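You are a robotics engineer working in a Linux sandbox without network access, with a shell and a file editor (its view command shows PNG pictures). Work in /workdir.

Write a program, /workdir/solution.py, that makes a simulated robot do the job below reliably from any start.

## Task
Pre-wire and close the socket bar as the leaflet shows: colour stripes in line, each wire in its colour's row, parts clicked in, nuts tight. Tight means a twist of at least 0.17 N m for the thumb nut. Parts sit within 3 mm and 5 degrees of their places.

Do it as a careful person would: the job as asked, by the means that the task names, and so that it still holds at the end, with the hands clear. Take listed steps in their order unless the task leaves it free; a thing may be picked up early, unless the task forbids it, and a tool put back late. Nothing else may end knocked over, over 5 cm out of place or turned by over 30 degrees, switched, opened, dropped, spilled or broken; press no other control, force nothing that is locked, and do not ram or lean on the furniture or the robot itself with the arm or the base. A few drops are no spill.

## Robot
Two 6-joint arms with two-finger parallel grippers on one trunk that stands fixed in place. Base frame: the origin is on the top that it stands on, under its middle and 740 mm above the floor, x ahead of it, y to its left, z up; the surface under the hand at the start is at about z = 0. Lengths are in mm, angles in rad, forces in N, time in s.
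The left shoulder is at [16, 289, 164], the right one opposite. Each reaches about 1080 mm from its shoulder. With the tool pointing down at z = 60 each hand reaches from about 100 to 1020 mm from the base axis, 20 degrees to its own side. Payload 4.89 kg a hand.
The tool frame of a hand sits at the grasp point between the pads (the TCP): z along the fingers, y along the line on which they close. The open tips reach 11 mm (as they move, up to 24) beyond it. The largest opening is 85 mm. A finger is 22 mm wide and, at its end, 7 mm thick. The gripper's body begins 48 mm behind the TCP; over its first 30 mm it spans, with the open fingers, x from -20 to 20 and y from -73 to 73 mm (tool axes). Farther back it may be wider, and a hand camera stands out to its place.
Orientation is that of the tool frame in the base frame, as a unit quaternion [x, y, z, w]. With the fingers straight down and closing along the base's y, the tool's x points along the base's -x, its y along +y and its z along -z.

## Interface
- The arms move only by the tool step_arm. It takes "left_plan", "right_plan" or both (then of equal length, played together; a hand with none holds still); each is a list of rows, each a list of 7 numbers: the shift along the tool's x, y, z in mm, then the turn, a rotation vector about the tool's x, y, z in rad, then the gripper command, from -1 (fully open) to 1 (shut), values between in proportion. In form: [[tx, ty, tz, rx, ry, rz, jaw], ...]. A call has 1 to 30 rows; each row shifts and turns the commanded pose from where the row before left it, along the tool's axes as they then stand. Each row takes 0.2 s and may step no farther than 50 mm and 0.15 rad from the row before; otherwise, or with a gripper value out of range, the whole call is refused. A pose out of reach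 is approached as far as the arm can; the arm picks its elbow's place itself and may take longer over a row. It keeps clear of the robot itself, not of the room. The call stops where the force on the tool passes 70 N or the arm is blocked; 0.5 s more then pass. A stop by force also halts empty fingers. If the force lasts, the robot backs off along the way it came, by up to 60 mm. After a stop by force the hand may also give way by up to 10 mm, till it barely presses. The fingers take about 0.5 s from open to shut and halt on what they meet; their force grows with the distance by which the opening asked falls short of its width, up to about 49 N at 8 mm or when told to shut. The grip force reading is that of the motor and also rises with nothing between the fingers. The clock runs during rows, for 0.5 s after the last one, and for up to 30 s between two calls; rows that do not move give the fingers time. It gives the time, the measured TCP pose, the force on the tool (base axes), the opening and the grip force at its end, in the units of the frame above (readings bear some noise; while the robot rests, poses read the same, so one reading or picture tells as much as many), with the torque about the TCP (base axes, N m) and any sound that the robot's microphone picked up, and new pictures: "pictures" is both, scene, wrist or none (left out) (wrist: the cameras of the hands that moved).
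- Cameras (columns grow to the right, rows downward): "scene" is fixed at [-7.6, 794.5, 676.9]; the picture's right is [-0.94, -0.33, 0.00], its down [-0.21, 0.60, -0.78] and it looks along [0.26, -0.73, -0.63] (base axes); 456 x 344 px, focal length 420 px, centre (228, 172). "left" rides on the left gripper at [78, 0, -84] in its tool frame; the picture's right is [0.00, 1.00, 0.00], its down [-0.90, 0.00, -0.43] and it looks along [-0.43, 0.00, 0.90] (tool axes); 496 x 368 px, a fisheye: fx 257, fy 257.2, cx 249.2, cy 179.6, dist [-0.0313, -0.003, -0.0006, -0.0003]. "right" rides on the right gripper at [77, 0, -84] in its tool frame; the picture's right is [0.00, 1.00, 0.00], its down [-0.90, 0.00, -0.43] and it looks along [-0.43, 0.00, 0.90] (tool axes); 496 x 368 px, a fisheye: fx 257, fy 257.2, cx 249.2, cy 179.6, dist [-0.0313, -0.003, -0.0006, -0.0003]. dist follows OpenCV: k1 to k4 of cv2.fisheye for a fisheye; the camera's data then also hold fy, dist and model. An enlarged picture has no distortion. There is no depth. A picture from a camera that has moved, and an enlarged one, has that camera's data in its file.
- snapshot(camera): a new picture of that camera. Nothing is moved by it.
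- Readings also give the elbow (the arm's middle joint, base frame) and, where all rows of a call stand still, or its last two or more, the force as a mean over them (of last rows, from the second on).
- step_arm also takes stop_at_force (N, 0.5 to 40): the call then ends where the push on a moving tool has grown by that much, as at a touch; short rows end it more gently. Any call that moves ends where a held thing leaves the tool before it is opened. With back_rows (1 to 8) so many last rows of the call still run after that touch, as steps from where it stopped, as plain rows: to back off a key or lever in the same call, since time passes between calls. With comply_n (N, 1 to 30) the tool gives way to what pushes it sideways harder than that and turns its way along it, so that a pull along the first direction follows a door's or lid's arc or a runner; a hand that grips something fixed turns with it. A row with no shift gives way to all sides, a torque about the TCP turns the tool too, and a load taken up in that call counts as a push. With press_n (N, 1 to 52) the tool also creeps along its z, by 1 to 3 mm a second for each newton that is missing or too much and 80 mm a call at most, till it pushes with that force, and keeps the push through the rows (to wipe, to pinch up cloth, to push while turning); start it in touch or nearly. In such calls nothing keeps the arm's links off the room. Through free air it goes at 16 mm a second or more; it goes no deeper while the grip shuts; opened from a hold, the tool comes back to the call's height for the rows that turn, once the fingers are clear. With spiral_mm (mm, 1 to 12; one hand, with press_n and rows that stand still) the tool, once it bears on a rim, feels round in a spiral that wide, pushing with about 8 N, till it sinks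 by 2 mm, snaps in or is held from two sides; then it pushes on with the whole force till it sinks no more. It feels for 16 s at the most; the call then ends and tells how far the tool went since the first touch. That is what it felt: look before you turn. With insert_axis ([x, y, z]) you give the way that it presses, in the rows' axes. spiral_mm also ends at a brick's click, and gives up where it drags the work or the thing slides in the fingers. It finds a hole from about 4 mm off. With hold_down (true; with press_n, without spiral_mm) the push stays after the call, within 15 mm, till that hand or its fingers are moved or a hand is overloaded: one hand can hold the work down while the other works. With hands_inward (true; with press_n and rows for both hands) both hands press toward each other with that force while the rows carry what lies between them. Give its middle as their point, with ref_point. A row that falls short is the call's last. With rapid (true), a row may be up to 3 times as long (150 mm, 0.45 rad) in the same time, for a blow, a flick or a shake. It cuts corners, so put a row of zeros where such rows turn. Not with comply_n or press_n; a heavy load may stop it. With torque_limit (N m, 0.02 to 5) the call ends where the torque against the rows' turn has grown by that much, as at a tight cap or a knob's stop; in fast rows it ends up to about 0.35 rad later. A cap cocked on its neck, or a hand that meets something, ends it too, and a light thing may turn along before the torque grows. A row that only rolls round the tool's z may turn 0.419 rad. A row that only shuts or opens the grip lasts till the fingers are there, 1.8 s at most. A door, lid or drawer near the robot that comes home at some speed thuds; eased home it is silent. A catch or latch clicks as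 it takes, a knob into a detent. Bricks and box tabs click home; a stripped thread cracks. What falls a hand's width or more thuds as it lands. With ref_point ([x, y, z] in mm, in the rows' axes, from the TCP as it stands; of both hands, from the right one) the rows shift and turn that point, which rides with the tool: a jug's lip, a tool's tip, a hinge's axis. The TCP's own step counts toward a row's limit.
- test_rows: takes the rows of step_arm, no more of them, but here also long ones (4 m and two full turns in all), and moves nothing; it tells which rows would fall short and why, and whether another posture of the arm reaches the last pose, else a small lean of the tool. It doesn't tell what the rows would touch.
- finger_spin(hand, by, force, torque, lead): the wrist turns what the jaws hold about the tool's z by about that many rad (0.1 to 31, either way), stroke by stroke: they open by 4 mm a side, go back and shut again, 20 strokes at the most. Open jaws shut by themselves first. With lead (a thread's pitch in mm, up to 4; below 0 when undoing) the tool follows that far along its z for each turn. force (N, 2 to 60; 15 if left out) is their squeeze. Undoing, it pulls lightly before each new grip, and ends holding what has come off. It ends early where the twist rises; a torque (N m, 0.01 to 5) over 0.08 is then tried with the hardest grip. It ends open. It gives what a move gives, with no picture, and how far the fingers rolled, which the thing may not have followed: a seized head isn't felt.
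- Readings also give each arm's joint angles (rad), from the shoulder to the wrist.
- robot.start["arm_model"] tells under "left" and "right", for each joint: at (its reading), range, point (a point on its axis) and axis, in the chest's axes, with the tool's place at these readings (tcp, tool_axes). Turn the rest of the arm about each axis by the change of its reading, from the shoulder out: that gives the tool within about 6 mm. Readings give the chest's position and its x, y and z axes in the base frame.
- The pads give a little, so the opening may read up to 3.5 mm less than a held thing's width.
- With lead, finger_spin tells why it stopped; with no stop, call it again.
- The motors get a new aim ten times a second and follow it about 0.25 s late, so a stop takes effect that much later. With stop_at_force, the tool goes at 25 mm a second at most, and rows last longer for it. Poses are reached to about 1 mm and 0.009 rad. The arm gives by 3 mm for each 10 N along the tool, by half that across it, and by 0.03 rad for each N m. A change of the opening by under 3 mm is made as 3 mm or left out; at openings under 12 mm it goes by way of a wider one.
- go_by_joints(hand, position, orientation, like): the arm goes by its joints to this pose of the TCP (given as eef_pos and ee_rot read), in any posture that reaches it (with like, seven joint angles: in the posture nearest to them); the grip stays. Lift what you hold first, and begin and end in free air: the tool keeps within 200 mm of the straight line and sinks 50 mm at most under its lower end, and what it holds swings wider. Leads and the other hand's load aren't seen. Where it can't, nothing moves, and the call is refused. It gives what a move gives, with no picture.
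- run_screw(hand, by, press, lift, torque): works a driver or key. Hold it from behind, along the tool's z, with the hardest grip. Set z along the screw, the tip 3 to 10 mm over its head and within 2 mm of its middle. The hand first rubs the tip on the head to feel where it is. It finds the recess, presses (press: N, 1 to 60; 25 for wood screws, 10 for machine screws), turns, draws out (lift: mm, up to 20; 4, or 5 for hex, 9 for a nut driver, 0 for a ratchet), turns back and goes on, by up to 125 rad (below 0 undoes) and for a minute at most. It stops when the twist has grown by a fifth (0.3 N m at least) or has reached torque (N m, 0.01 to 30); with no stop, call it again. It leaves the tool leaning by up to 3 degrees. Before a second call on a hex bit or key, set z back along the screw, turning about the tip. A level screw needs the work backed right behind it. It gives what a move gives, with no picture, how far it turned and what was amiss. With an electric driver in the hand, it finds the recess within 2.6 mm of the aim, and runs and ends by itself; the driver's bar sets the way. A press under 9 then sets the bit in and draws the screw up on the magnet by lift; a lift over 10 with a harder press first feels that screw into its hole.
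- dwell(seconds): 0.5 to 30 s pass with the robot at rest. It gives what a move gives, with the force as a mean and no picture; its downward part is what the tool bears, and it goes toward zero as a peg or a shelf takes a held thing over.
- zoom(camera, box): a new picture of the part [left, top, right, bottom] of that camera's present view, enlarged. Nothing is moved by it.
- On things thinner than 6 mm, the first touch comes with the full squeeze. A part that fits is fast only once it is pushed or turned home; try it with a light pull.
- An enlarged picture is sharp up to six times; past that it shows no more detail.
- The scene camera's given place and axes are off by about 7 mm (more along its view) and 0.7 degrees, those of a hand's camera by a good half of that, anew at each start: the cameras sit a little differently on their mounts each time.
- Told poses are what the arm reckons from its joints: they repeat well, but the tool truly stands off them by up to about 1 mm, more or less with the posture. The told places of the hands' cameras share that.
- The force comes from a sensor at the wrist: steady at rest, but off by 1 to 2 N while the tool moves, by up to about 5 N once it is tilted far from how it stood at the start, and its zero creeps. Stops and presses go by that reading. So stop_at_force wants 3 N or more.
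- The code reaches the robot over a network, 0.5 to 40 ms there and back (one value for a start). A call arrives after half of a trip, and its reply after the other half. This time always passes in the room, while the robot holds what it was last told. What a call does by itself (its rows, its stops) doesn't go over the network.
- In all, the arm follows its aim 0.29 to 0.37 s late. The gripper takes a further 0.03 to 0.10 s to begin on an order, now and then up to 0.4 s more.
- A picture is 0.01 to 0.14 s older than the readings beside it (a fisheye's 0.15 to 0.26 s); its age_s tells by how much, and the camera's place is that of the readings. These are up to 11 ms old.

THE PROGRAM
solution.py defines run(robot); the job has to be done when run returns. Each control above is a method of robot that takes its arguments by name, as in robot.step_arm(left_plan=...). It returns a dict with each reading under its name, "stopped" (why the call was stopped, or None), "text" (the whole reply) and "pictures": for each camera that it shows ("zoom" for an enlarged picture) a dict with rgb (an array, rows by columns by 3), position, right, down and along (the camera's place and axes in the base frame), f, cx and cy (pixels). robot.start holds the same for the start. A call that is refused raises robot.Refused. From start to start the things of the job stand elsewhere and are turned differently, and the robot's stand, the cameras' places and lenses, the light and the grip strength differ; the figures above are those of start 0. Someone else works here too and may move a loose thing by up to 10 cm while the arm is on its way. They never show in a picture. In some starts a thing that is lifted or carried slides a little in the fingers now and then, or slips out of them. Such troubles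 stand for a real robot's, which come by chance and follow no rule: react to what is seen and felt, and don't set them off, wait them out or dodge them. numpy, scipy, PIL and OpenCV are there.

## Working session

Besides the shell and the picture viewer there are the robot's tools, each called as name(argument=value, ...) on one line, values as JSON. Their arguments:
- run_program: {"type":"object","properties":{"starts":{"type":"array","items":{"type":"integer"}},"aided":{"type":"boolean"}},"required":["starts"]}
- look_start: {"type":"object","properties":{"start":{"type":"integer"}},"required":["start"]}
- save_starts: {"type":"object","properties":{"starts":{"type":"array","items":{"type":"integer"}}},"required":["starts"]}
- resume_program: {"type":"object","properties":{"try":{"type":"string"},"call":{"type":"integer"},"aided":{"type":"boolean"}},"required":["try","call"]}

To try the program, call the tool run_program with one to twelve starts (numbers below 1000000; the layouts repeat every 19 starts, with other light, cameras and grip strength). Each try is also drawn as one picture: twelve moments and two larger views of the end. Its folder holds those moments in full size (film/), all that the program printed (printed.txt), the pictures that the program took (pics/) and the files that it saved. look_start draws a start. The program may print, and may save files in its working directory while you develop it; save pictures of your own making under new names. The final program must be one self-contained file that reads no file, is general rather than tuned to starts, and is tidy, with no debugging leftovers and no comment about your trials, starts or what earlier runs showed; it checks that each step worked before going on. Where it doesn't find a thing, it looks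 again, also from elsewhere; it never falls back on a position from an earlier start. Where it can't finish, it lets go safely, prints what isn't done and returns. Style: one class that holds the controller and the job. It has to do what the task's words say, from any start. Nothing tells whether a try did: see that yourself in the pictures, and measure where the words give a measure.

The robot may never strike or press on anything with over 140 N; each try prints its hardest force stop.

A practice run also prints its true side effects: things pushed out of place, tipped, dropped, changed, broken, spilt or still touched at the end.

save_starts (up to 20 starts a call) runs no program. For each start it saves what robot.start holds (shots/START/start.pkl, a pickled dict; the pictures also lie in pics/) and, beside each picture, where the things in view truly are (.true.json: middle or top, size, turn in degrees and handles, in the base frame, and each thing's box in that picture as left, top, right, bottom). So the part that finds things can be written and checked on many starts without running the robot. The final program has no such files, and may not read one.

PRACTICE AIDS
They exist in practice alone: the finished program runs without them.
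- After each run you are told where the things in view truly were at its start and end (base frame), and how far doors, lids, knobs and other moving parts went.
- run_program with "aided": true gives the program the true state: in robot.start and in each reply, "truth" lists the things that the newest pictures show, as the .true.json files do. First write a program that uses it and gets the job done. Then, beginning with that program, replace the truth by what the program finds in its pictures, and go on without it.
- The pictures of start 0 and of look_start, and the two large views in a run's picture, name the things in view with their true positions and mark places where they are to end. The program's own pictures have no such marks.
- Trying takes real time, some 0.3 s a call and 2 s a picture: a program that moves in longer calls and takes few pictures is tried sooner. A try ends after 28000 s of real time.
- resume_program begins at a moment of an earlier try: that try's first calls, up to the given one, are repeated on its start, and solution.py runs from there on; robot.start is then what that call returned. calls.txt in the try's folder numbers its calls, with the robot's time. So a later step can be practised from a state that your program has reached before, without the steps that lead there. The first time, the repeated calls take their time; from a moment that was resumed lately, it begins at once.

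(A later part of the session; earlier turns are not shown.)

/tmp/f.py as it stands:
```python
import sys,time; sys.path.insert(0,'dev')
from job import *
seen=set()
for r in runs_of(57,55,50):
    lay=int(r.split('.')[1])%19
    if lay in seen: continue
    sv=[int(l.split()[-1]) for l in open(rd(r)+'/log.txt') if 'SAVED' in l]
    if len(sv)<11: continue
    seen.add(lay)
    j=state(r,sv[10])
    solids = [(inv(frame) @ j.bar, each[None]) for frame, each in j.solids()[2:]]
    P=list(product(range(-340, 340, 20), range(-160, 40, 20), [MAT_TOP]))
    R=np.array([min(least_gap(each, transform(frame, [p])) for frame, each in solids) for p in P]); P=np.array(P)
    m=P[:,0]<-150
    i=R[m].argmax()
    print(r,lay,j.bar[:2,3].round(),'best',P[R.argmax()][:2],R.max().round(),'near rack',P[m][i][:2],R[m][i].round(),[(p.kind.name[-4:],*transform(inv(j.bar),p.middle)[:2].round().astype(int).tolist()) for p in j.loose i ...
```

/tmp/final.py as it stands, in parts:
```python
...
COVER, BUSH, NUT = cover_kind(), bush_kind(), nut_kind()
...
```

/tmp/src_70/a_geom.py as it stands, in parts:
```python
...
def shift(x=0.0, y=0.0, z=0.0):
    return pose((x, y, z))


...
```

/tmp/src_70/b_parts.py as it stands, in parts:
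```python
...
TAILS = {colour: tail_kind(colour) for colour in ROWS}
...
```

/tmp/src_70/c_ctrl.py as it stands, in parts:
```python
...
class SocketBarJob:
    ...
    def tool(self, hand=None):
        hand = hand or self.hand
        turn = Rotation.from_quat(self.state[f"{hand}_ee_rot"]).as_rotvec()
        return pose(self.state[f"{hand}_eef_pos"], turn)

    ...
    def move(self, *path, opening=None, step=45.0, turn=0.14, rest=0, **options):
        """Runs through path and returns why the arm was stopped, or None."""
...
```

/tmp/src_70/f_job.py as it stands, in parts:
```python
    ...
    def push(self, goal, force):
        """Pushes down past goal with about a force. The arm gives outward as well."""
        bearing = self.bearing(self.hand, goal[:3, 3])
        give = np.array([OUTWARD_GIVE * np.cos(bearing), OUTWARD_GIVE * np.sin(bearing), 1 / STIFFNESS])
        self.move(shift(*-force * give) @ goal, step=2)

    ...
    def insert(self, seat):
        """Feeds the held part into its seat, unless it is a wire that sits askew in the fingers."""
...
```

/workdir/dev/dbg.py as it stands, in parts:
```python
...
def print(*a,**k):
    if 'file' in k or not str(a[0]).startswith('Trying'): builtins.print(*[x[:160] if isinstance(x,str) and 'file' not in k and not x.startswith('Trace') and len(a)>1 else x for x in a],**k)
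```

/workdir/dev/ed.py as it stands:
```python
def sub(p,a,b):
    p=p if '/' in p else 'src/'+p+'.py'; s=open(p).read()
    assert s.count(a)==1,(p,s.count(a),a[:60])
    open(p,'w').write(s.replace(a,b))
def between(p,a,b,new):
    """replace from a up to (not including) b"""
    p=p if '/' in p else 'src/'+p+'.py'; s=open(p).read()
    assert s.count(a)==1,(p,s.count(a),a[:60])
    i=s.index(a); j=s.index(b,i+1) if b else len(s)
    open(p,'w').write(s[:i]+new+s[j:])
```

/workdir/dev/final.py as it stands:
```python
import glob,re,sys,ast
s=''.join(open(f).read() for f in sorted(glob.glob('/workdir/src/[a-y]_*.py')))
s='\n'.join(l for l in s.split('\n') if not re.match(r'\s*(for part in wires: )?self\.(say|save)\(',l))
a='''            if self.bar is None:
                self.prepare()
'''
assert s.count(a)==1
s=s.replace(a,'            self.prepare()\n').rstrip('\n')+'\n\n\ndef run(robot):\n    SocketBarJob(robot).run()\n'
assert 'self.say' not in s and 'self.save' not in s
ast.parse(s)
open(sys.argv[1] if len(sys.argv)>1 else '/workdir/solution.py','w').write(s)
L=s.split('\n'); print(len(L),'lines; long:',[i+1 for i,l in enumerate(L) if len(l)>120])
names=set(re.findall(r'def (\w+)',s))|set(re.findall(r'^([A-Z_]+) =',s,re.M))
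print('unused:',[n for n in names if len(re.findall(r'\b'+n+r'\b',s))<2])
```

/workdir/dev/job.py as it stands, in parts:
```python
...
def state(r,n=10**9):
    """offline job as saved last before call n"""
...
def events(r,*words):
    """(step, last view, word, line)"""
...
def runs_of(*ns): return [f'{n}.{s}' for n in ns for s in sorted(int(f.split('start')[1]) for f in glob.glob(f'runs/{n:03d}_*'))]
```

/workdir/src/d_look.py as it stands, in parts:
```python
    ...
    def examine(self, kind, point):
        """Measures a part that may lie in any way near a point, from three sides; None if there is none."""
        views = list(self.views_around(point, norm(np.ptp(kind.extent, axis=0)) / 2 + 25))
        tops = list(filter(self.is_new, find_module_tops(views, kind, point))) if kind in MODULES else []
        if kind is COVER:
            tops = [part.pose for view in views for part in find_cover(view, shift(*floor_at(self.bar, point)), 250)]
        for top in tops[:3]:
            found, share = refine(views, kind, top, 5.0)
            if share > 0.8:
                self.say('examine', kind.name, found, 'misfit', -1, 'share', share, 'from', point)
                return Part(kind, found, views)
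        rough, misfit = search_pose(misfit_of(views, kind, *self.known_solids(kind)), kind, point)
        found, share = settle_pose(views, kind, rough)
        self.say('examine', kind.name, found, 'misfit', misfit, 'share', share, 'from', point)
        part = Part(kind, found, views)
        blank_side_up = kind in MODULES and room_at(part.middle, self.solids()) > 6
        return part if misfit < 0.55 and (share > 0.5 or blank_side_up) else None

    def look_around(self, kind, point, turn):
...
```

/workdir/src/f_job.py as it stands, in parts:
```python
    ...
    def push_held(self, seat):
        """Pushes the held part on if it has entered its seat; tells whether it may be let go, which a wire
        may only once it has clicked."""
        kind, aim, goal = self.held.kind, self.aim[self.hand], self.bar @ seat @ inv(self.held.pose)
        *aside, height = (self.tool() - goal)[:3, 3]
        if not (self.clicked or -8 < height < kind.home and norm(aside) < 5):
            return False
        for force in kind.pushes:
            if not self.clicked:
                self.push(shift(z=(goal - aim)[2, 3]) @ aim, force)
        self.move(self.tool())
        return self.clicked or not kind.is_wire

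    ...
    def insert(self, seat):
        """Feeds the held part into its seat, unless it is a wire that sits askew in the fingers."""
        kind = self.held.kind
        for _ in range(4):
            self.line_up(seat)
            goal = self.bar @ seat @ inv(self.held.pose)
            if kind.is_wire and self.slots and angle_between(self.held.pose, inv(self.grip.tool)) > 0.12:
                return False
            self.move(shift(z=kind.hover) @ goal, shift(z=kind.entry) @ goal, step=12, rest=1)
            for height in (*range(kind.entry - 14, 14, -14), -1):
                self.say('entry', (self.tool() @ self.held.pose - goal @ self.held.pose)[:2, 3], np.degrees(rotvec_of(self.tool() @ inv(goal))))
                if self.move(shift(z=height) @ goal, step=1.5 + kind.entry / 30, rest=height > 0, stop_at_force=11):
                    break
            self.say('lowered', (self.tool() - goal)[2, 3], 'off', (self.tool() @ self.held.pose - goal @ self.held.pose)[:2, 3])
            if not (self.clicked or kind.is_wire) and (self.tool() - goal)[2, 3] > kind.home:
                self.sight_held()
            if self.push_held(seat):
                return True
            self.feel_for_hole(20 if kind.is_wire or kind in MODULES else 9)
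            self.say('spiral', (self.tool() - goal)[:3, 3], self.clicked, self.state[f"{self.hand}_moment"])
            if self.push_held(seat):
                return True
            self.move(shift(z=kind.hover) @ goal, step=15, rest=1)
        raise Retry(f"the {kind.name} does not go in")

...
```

```bash
cd /workdir && cat > dev/ts.py <<'EOF'
"""tail insertions: lowered heights, spirals"""
import sys; sys.path.insert(0,'dev')
from job import *
N=0;offs=[]
for r in runs_of(*map(int,sys.argv[1:])):
    S={}
    for step,n,w,l in events(r,'lowered','spiral','released','held','bar'):
        if 13<=step<=15:
            v=re.findall(r'-?\d+\.\d*',l)
            S.setdefault(step,[]).append({'lowered':lambda:'L%.1f(%.1f,%.1f)'%tuple(map(float,v[:3])),'spiral':lambda:'S(%.1f,%.1f,%.1f)'%tuple(map(float,v[:3]))+('click' if 'True' in l else ''),'released':lambda:'rel','held':lambda:'h%s'%v[-1],'bar':lambda:'b%s'%v[-1]}[w]())
    for k,e in S.items():
        N+=1
        if any(x[0]=='S' for x in e): print(r,k,*e[:12])
print(N)
EOF
python3 dev/ts.py 55 58 59 60 62 69 70
```

```text
55.225 13 b0.81 h1.0 L8.1(0.5,-0.1) S(0.9,-0.3,0.1)click rel
55.226 13 b1.0 h0.98 L8.2(0.2,0.6) S(2.2,1.6,0.5) rel
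55.226 14 b0.96 h1.0 L7.7(0.1,-0.1) S(1.7,-1.5,0.1) rel
55.232 14 b0.9 h1.0 L7.5(0.6,-0.5) S(0.7,-0.4,-0.6)click rel
55.233 14 b0.95 h0.91 L7.9(0.1,-0.3) S(1.6,-1.7,0.2) rel
55.235 14 b0.97 h1.0 L9.6(0.7,-0.5) S(-2.0,-0.2,0.5)click rel
55.238 13 b0.83 h0.98 L8.2(0.4,-0.5) S(1.9,-2.7,0.5) rel
59.260 14 b0.78 h0.92 L14.2(-0.3,-0.4) S(-1.7,-0.5,2.1)click rel
59.260 15 b0.9 h0.86 L8.4(-0.2,0.3) S(0.8,0.6,0.4)click rel
59.265 14 b0.96 h0.9 L7.1(-0.1,-0.2) S(-0.4,0.2,-1.7)click rel
59.269 14 b0.92 h0.89 L8.1(0.1,-0.4) S(0.6,-2.2,0.5) rel
59.270 14 b0.95 h0.82 L7.2(0.5,0.1) S(3.3,0.6,-0.5) rel
59.271 14 b0.87 h0.72 L7.8(0.4,0.4) S(1.0,0.8,-0.4)click rel
60.273 13 b1.0 h0.78 L8.8(0.2,-0.1) S(-1.0,-0.5,0.5)click rel
60.277 15 b0.91 h0.95 L8.0(0.3,0.4) S(-0.3,0.6,0.2)click rel
60.278 15 b0.87 h0.91 L8.1(0.6,-0.5) S(-0.2,0.6,-0.3)click rel
60.279 15 b0.96 h0.94 L8.9(0.2,0.7) S(0.0,0.1,0.6)click rel
62.284 13 b0.86 h0.93 L8.0(-0.1,-0.4) S(0.5,-0.3,-0.1)click rel
62.288 14 b0.99 h1.0 L7.5(0.6,-0.6) S(0.2,-0.6,-0.5)click rel
62.290 14 b0.9 h0.93 L7.4(0.3,-0.0) S(0.2,0.4,-0.1) rel
62.292 13 b0.84 h1.0 L7.9(0.4,-0.1) S(2.1,0.3,0.5) rel
69.286 14 b0.86 h1.0 L8.1(0.4,-0.4) S(-1.6,0.0,-0.7)click rel
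69.1022 14 b0.99 h1.0 L7.8(0.1,0.2) S(0.1,0.3,-0.1)click rel
69.1031 14 b0.94 h0.81 L7.8(0.8,-0.4) S(0.1,1.0,-0.7)click rel
69.1031 15 b0.83 h1.0 L7.5(-0.4,0.0) S(-1.0,-0.2,-0.7)click rel
69.1038 13 b0.83 h0.99 L9.0(0.7,-0.5) S(1.1,-0.1,0.5)click rel
69.1038 14 b0.88 h0.99 L7.3(0.3,0.8) S(1.1,-0.8,0.2) rel
69.1038 15 b0.83 h0.68 L8.7(-0.2,-0.3) S(0.8,0.6,0.0)click rel
69.1046 13 b0.83 h0.89 L9.5(-0.7,0.2) S(-0.2,0.3,0.9)click rel
69.1046 14 b0.87 h1.0 L8.8(-0.3,-0.3) S(-1.5,-0.3,0.4)click rel
69.1117 14 b0.87 h0.87 L7.6(0.5,-0.8) S(0.7,-0.4,-0.5)click rel
70.115 13 b0.84 h0.98 L7.8(-0.1,-0.4) S(-0.3,0.3,-0.6)click rel
70.115 14 b0.87 h1.0 L8.0(-0.1,-0.1) S(-2.2,-0.2,-0.4)click rel
70.1003 14 b0.87 h0.78 L8.2(0.0,-0.3) S(-2.6,0.6,-0.4)click rel
70.1005 15 b0.97 h0.9 L8.1(0.1,0.5) S(-0.1,-0.3,-0.5)click rel
70.1008 13 b0.83 h0.62 L8.8(-0.2,-0.3) S(0.4,-0.2,0.3)click rel
70.1008 14 b0.86 h0.67 L8.4(-0.1,-0.1) S(-2.5,0.7,0.1)click rel
70.1011 15 b0.85 h0.91 L6.5(-0.4,-0.4) S(1.0,-2.0,-0.7) rel
70.1071 13 b0.82 h1.0 L7.6(0.3,-0.2) S(2.5,0.7,-0.1) rel
70.1071 14 b0.75 h0.98 L8.0(0.5,0.2) S(0.2,0.1,-0.1)click rel
70.1072 14 b0.86 h1.0 L7.3(0.3,-0.3) S(2.9,0.2,-0.7) rel
70.1116 14 b0.94 h1.0 L7.4(0.4,-0.2) S(2.9,0.2,0.0) b0.87 h0.86 L8.2(0.1,-0.8) S(-0.2,-3.5,-7.7) b0.88 h0.69 L-0.6(0.2,0.2) S(-0.7,-0.0,-15.9)
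207
```

```bash
cd /workdir && PYTHONPATH=dev python3 - <<'EOP'
from ed import *
sub('f_job','''                self.push(shift(z=(goal - aim)[2, 3]) @ aim, force)
''','''                self.push(shift(z=(goal - aim)[2, 3] + min(0, height + 1.5)) @ aim, force)
''')
sub('f_job','''self.clicked, self.state[f"{self.hand}_moment"])
''','''self.clicked, self.state[f"{self.hand}_moment"])
            if kind in TAILS.values() and not self.clicked:
                self.move(shift(z=(self.tool() - goal)[2, 3]) @ goal, step=1)
''')
sub('f_job','''        """Feeds the held part into its seat, unless it is a wire that sits askew in the fingers."""
''','''        """Feeds the held part into its seat, unless it is a wire that sits askew in the fingers. A tail
        clicks only when upright, so it is righted after feeling for its hole."""
''')
EOP
./mk full; for s in 287 1020 1003 1004 1005 1011 1072 115 1071 1016; do python3 dev/an.py 70.$s 130 40 | grep -v "plan green\|released\|pressed\|left the tool\|spirals"; done
```

```text
built
## 287 layout 2
  1/104 inspect socket module [172.41 443.87 -12.3 ] r[0. 0.] yaw -168.48 0.61 d 48.63
  1/113 examine socket module [184.24 412.51 32.45] r[15.32 -3.48] yaw -166.67 misfit -1 share 0.97 from [183.19 415.13 12.42]
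  1/114 plan socket module right last False cost 9.57 w 45 lean 0.32 0.26 roll 0.24 
  1/125 held [-0.2 0.64 -8.32] r[0.05 0.04] yaw 0.05 0.48
  1/135 inspect socket module [ 394.88 -240.98 33.47] r[0. 0.] yaw 0.31 0.38 d 15.04
  1/144 examine socket module [ 370.58 -241.44 35.16] r[0. 0.] yaw 0.02 misfit 0.14 share 0.76 from [ 391.58 -241.44 35.15]
  2/185 held [-0.45 0.12 4.6 ] r[0.02 0.15] yaw -0.06 1.0
  10/387 entry [-1.15 0.73] [0.2 0.13 0. ]
  16/506 inspect back cover [390.09 39.84 49.47] r[0. 0.] yaw 90.97 0.96 d 6.1
  17/562 #562 904s step l [251.6, 104.0, 94.8] y-56.7 t0.4 F[0.9, 0.6, 0.2] o40.3 g0.2 stopped in row 1 (left hand): the held thing left th
  19/618 spiral [-2.91 1.54 8.6 ] False [-0.07, 0.16, -0.03]
## 1020 layout 13
  2/134 inspect socket module [249.06 527.36 10.63] r[0. 0.] yaw -132.88 0.66 d 17.81
  2/144 examine socket module [259.38 514.95 31.8 ] r[ 7.62 -9.92] yaw -127.45 misfit -1 share 0.89 from [257.03 519.74 11.62]
## 1003 layout 15
  1/111 RETRY the socket module is not between the fingers
  1/118 inspect socket module [322.01 401.25 22.58] r[0. 0.] yaw -50.60 0.12 d 4.53
  1/127 examine socket module [295.57 345.49 29.88] r[-98.91 -29.89] yaw -179.50 misfit 2.48 share 0.0 from [322.06 399.46 13.74]
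  1/127 RETRY the socket module is not where it was
  1/132 strays [413.86 429.68 11.75]
  1/141 examine socket module [412.93 428.94 26.59] r[0. 0.] yaw -45.29 misfit -1 share 1.0 from [413.86 429.68 11.75]
  1/163 held [-0.44 0.17 6.76] r[0. 0.24] yaw -0.06 0.98
  2/186 examine socket module [221.37 366.82 31.24] r[-8.62 -7.64] yaw -42.73 misfit -1 share 0.91 from [220.46 368.82 11.75]
  2/201 held [-0.26 0.13 6.79] r[-0. -0.02] yaw -0.06 0.99
  15/515 entry [-1.02 -0.51] [-0.33 0.13 0.23]
  18/597 examine thumb nut [ 508.59 -345.14 16.55] r[ -0.82 -41.64] yaw -178.80 misfit 0.01 share 0.92 from [ 504.15 -345.04 8.25]
  18/599 plan thumb nut right last True cost 6.1 w 24.8 lean 0.73 0.0 roll 0 
  18/599 plan thumb nut right last True cost 4.7 w 24.8 lean 0.73 0.0 roll 0 
  18/612 examine thumb nut [ 508.29 -344.92 16.54] r[ 0.25 -40.35] yaw 179.93 misfit 0.03 share 0.9 from [ 503.61 -345.13 10.94]
  18/612 plan thumb nut right last True cost 4.46 w 24.8 lean 0.7 0.0 roll 0 
## 1004 layout 16
  0/92 held [ 0.52 -0.03 2.41] r[-0. -0.14] yaw -0.05 1.0
  1/103 inspect socket module [275. 384.17 17.82] r[0. 0.] yaw -157.88 0.81 d 7.4
  1/107 locate socket module [274.78 384.96 15.56] r[0. 0.] yaw -157.97 0.16 d 2.4 misfit 0.73
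  1/107 RETRY the socket module is not where it was
  1/112 strays [275.68 381.61 11.75]
  1/121 examine socket module [275.57 380.27 29.11] r[7.65 0.14] yaw -158.06 misfit -1 share 0.98 from [275.68 381.61 11.75]
  11/387 held [ 0.02 -0.09 -0.65] r[-0.03 0.11] yaw 1.13 1.0
  13/431 held [-0.32 -0.23 -0.08] r[-0.01 -1.03] yaw 0.00 0.96
  18/567 spiral [-1.03 0.36 7.59] False [0.0, 0.01, 0.02]
## 1005 layout 17
  0/82 plan switch module right last False cost 5.11 w 45 lean 0.0 0.0 roll 0 
  6/247 held [-0.01 0.9 0.46] r[ 0.08 -0.03] yaw -1.02 0.94
  7/270 entry [1.04 0.14] [ 0.18 -0.16 -0.07]
  9/313 held [-0.06 1.03 0.09] r[0.08 0.01] yaw -1.07 0.92
  17/534 #534 881s step l [298.4, 154.3, 94.5] y-56.6 t0.0 F[-0.2, 0.2, -1.7] o39.6 g0.0 stopped in row 1 (left hand): the held thing left 
## 1011 layout 4
  15/459 spiral [ 1.03 -1.96 -0.72] False [0.2, 0.01, -0.03]
  17/508 examine cable bush [364. 192.24 20.95] r[0. 0.] yaw -176.58 misfit 0.04 share 0.93 from [364.38 192.31 15.22]
  17/534 #534 867s step l [297.8, 153.5, 94.4] y-56.9 t0.7 F[1.1, -0.1, 0.8] o40.5 g0.1 stopped in row 1 (left hand): the held thing left t
  19/581 #581 1104s step l [354.9, 141.4, 120.3] y-60.9 t0.1 F[0.5, -0.4, -0.2] o0.0 g28.2 stopped in row 10 (left hand): the held thing le
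  19/581 RETRY the thumb nut slipped out of the fingers
  19/586 strays [355.97 98.67 15.89]
  19/595 examine thumb nut [356.46 98.74 23.41] r[0. 0.] yaw 108.50 misfit 0.18 share 0.87 from [355.97 98.67 15.89]
## 1072 layout 8
  14/437 spiral [ 2.86 0.22 -0.71] False [-0.04, 0.09, -0.01]
  18/548 spiral [ 0.85 -1.21 7.63] False [0.02, -0.01, 0.02]
  19/570 RETRY the thumb nut is not between the fingers
  19/577 inspect thumb nut [308.9 -84.31 22.77] r[0. 0.] yaw 178.20 0.22 d 4.65
  19/586 examine thumb nut [290.15 -52.88 35.92] r[ 0.93 -84.4 ] yaw 179.42 misfit 1.46 share 0.49 from [313.51 -83.7 15.22]
  19/586 RETRY the thumb nut is not where it was
  19/591 strays [343.97 -27.56 14.89]
  19/600 examine thumb nut [343.5 -28.96 23.33] r[0. 0.] yaw -49.83 misfit 0.55 share 0.95 from [343.97 -27.56 14.89]
## 115 layout 1
  5/219 held [ 0.03 -0.58 -4.82] r[-0.09 0.05] yaw 0.05 0.86
  7/262 held [ 0.01 -0.76 -5.89] r[-0.08 0.01] yaw -0.01 0.88
  17/517 locate cable bush [379.46 -47.28 19.77] r[0. 0.] yaw -173.71 0.9 d 2.56 misfit 0.07
  17/540 #540 855s step r [299.9, -45.8, 93.6] y56.7 t0.1 F[0.8, -0.4, 0.5] o40.7 g0.0 stopped in row 1 (right hand): the held thing left t
  19/596 spiral [-0.18 -1.97 6.33] False [0.11, 0.08, 0.05]
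## 1071 layout 7
  1/110 plan socket module right last False cost 13.18 w 45 lean 0.29 0.26 roll -0.12 
  1/117 plan socket module right last False cost 11.04 w 45 lean 0.13 0.13 roll 0 
  13/449 spiral [ 2.55 0.69 -0.1 ] False [-0.06, 0.34, 0.0]
  16/525 spiral [-3.07 -0.9 0.26] False [0.04, 0.08, 0.03]
  16/529 check [-1. 1.92 3.39] r[0. 0.] yaw -0.09 0.79
  17/561 #561 888s step l [299.4, 53.4, 94.5] y-56.7 t0.5 F[-0.6, 0.2, 0.9] o40.4 g0.3 stopped in row 1 (left hand): the held thing left th
  18/575 RETRY the thumb nut is not between the fingers
  18/582 inspect thumb nut [ 436.18 -356.67 23.79] r[0. 0.] yaw -80.56 0.04 d 2.03
  18/591 examine thumb nut [ 462.38 -404.9 -32.78] r[-132.37 -4. ] yaw -94.85 misfit 3.6 share 0.14 from [ 438.19 -356.43 16.38]
  18/591 RETRY the thumb nut is not where it was
  18/598 strays [ 469.04 -289.14 16.45] [ 307.7 -163.01 16.45]
  18/607 examine thumb nut [ 469.01 -289.82 23.37] r[0. 0.] yaw 0.23 misfit -0.0 share 0.95 from [ 469.04 -289.14 16.45]
## 1016 layout 9
  1/105 inspect socket module [342.66 464.91 33.87] r[0. 0.] yaw 86.23 0.73 d 9.2
  1/114 examine socket module [343.51 464.44 31.32] r[-2.51 15.29] yaw 80.94 misfit -1 share 0.94 from [343.6 467.16 12. ]
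  2/139 plan socket module right last False cost 6.87 w 45 lean 0.13 0.13 roll 0 
  2/149 plan socket module right last False cost 5.54 w 45 lean 0.13 0.13 roll 0 
  17/563 #563 918s step l [298.5, 152.2, 94.7] y-57.0 t0.2 F[0.9, -0.2, 0.4] o40.3 g0.1 stopped in row 1 (left hand): the held thing left t
  19/610 examine thumb nut [508.51 176.36 16.87] r[ 1.59 -45.66] yaw 177.35 misfit 0.16 share 0.82 from [504.88 175.42 8.5 ]
  19/610 plan thumb nut left last False cost 11.02 w 24.8 lean 0.02 0.79 roll 0 
```

```bash
cd /workdir && grep -h " examine \(thumb\|cable\|back\)" runs/0{55,58,59,60,62,69,70}_*/log.txt | sed 's/.*examine \([a-z]*\).*misfit \(.*\) share \(.*\) from.*/\2 \3 \1/' | sort -n | awk '$1>0.25' | tr '\n' ';'
```

```text
0.35 0.62 thumb;0.53 0.93 thumb;0.55 0.95 thumb;0.56 0.71 thumb;0.6 0.7 thumb;0.61 0.7 thumb;0.63 0.65 thumb;1.14 0.44 cable;1.34 0.45 cable;1.46 0.49 thumb;2.46 0.68 thumb;2.47 0.37 thumb;3.6 0.14 thumb;
```

```bash
cd /workdir && grep -H " examine thumb" runs/0{55,58,59,60,62,69,70}_*/log.txt | awk '{for(i=1;i<=NF;i++) if($i=="misfit" && $(i+1)>0.3 && $(i+1)<1) print}' | sed 's/  */ /g' | cut -c6-170
```

```text
055_start224/log.txt: examine thumb nut [ 301.67 -180.97 24.02] r[ -0.09 -82.36] yaw -114.36 misfit 0.35 share 0.62 from [ 297.17 -163.78 76.42]
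055_start224/log.txt: examine thumb nut [ 387.81 -185.28 23.7 ] r[0. 0.] yaw -123.03 misfit 0.53 share 0.93 from [ 387.82 -185.83 15.05]
055_start224/log.txt: examine thumb nut [ 298.51 -183.51 12.03] r[173.63 -0.85] yaw 175.54 misfit 0.56 share 0.71 from [ 298.59 -187.73 23.02]
055_start224/log.txt: examine thumb nut [ 298.71 -183.17 12.41] r[175.83 -0.02] yaw 162.34 misfit 0.6 share 0.7 from [ 299.67 -189.4 14.57]
055_start224/log.txt: examine thumb nut [ 298.87 -183.14 12.35] r[-170.99 -1.65] yaw 152.85 misfit 0.61 share 0.7 from [ 299.33 -190.02 14.57]
055_start224/log.txt: examine thumb nut [ 303.84 -184.83 23.6 ] r[ 1.69 -22.48] yaw 147.99 misfit 0.63 share 0.65 from [ 300.15 -189.12 14.57]
070_start1072/log.txt: examine thumb nut [343.5 -28.96 23.33] r[0. 0.] yaw -49.83 misfit 0.55 share 0.95 from [343.97 -27.56 14.89]
```

```bash
cd /workdir && grep -H " examine \(sock\|swit\)" runs/0{50,55,58,59,60,62,70}_*/log.txt | sed 's/.*examine \([a-z]*\).*misfit \(.*\) share \(.*\) from.*/\2 \3 \1/' | sort -n | awk '$1>0.2' | tr '\n' ';'; PYTHONPATH=dev python3 - <<'EOP'
from ed import *
sub('d_look','''        return part if misfit < 0.55 and (share > 0.5 or blank_side_up) else None
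''','''        return part if misfit < (0.85 if kind in (NUT, BUSH) else 0.55) and (share > 0.5 or blank_side_up) else None
''')
EOP
./mk full; python3 dev/final.py /tmp/f.py
```

```text
0.26 0.77 socket;0.87 0.0 socket;0.96 0.4 socket;1.14 0.0 switch;1.23 0.0 socket;1.3 0.5 socket;1.81 0.0 socket;2.09 0.0 socket;2.13 0.0 socket;2.48 0.0 socket;2.51 0.0 socket;built
1835 lines; long: []
unused: []
```

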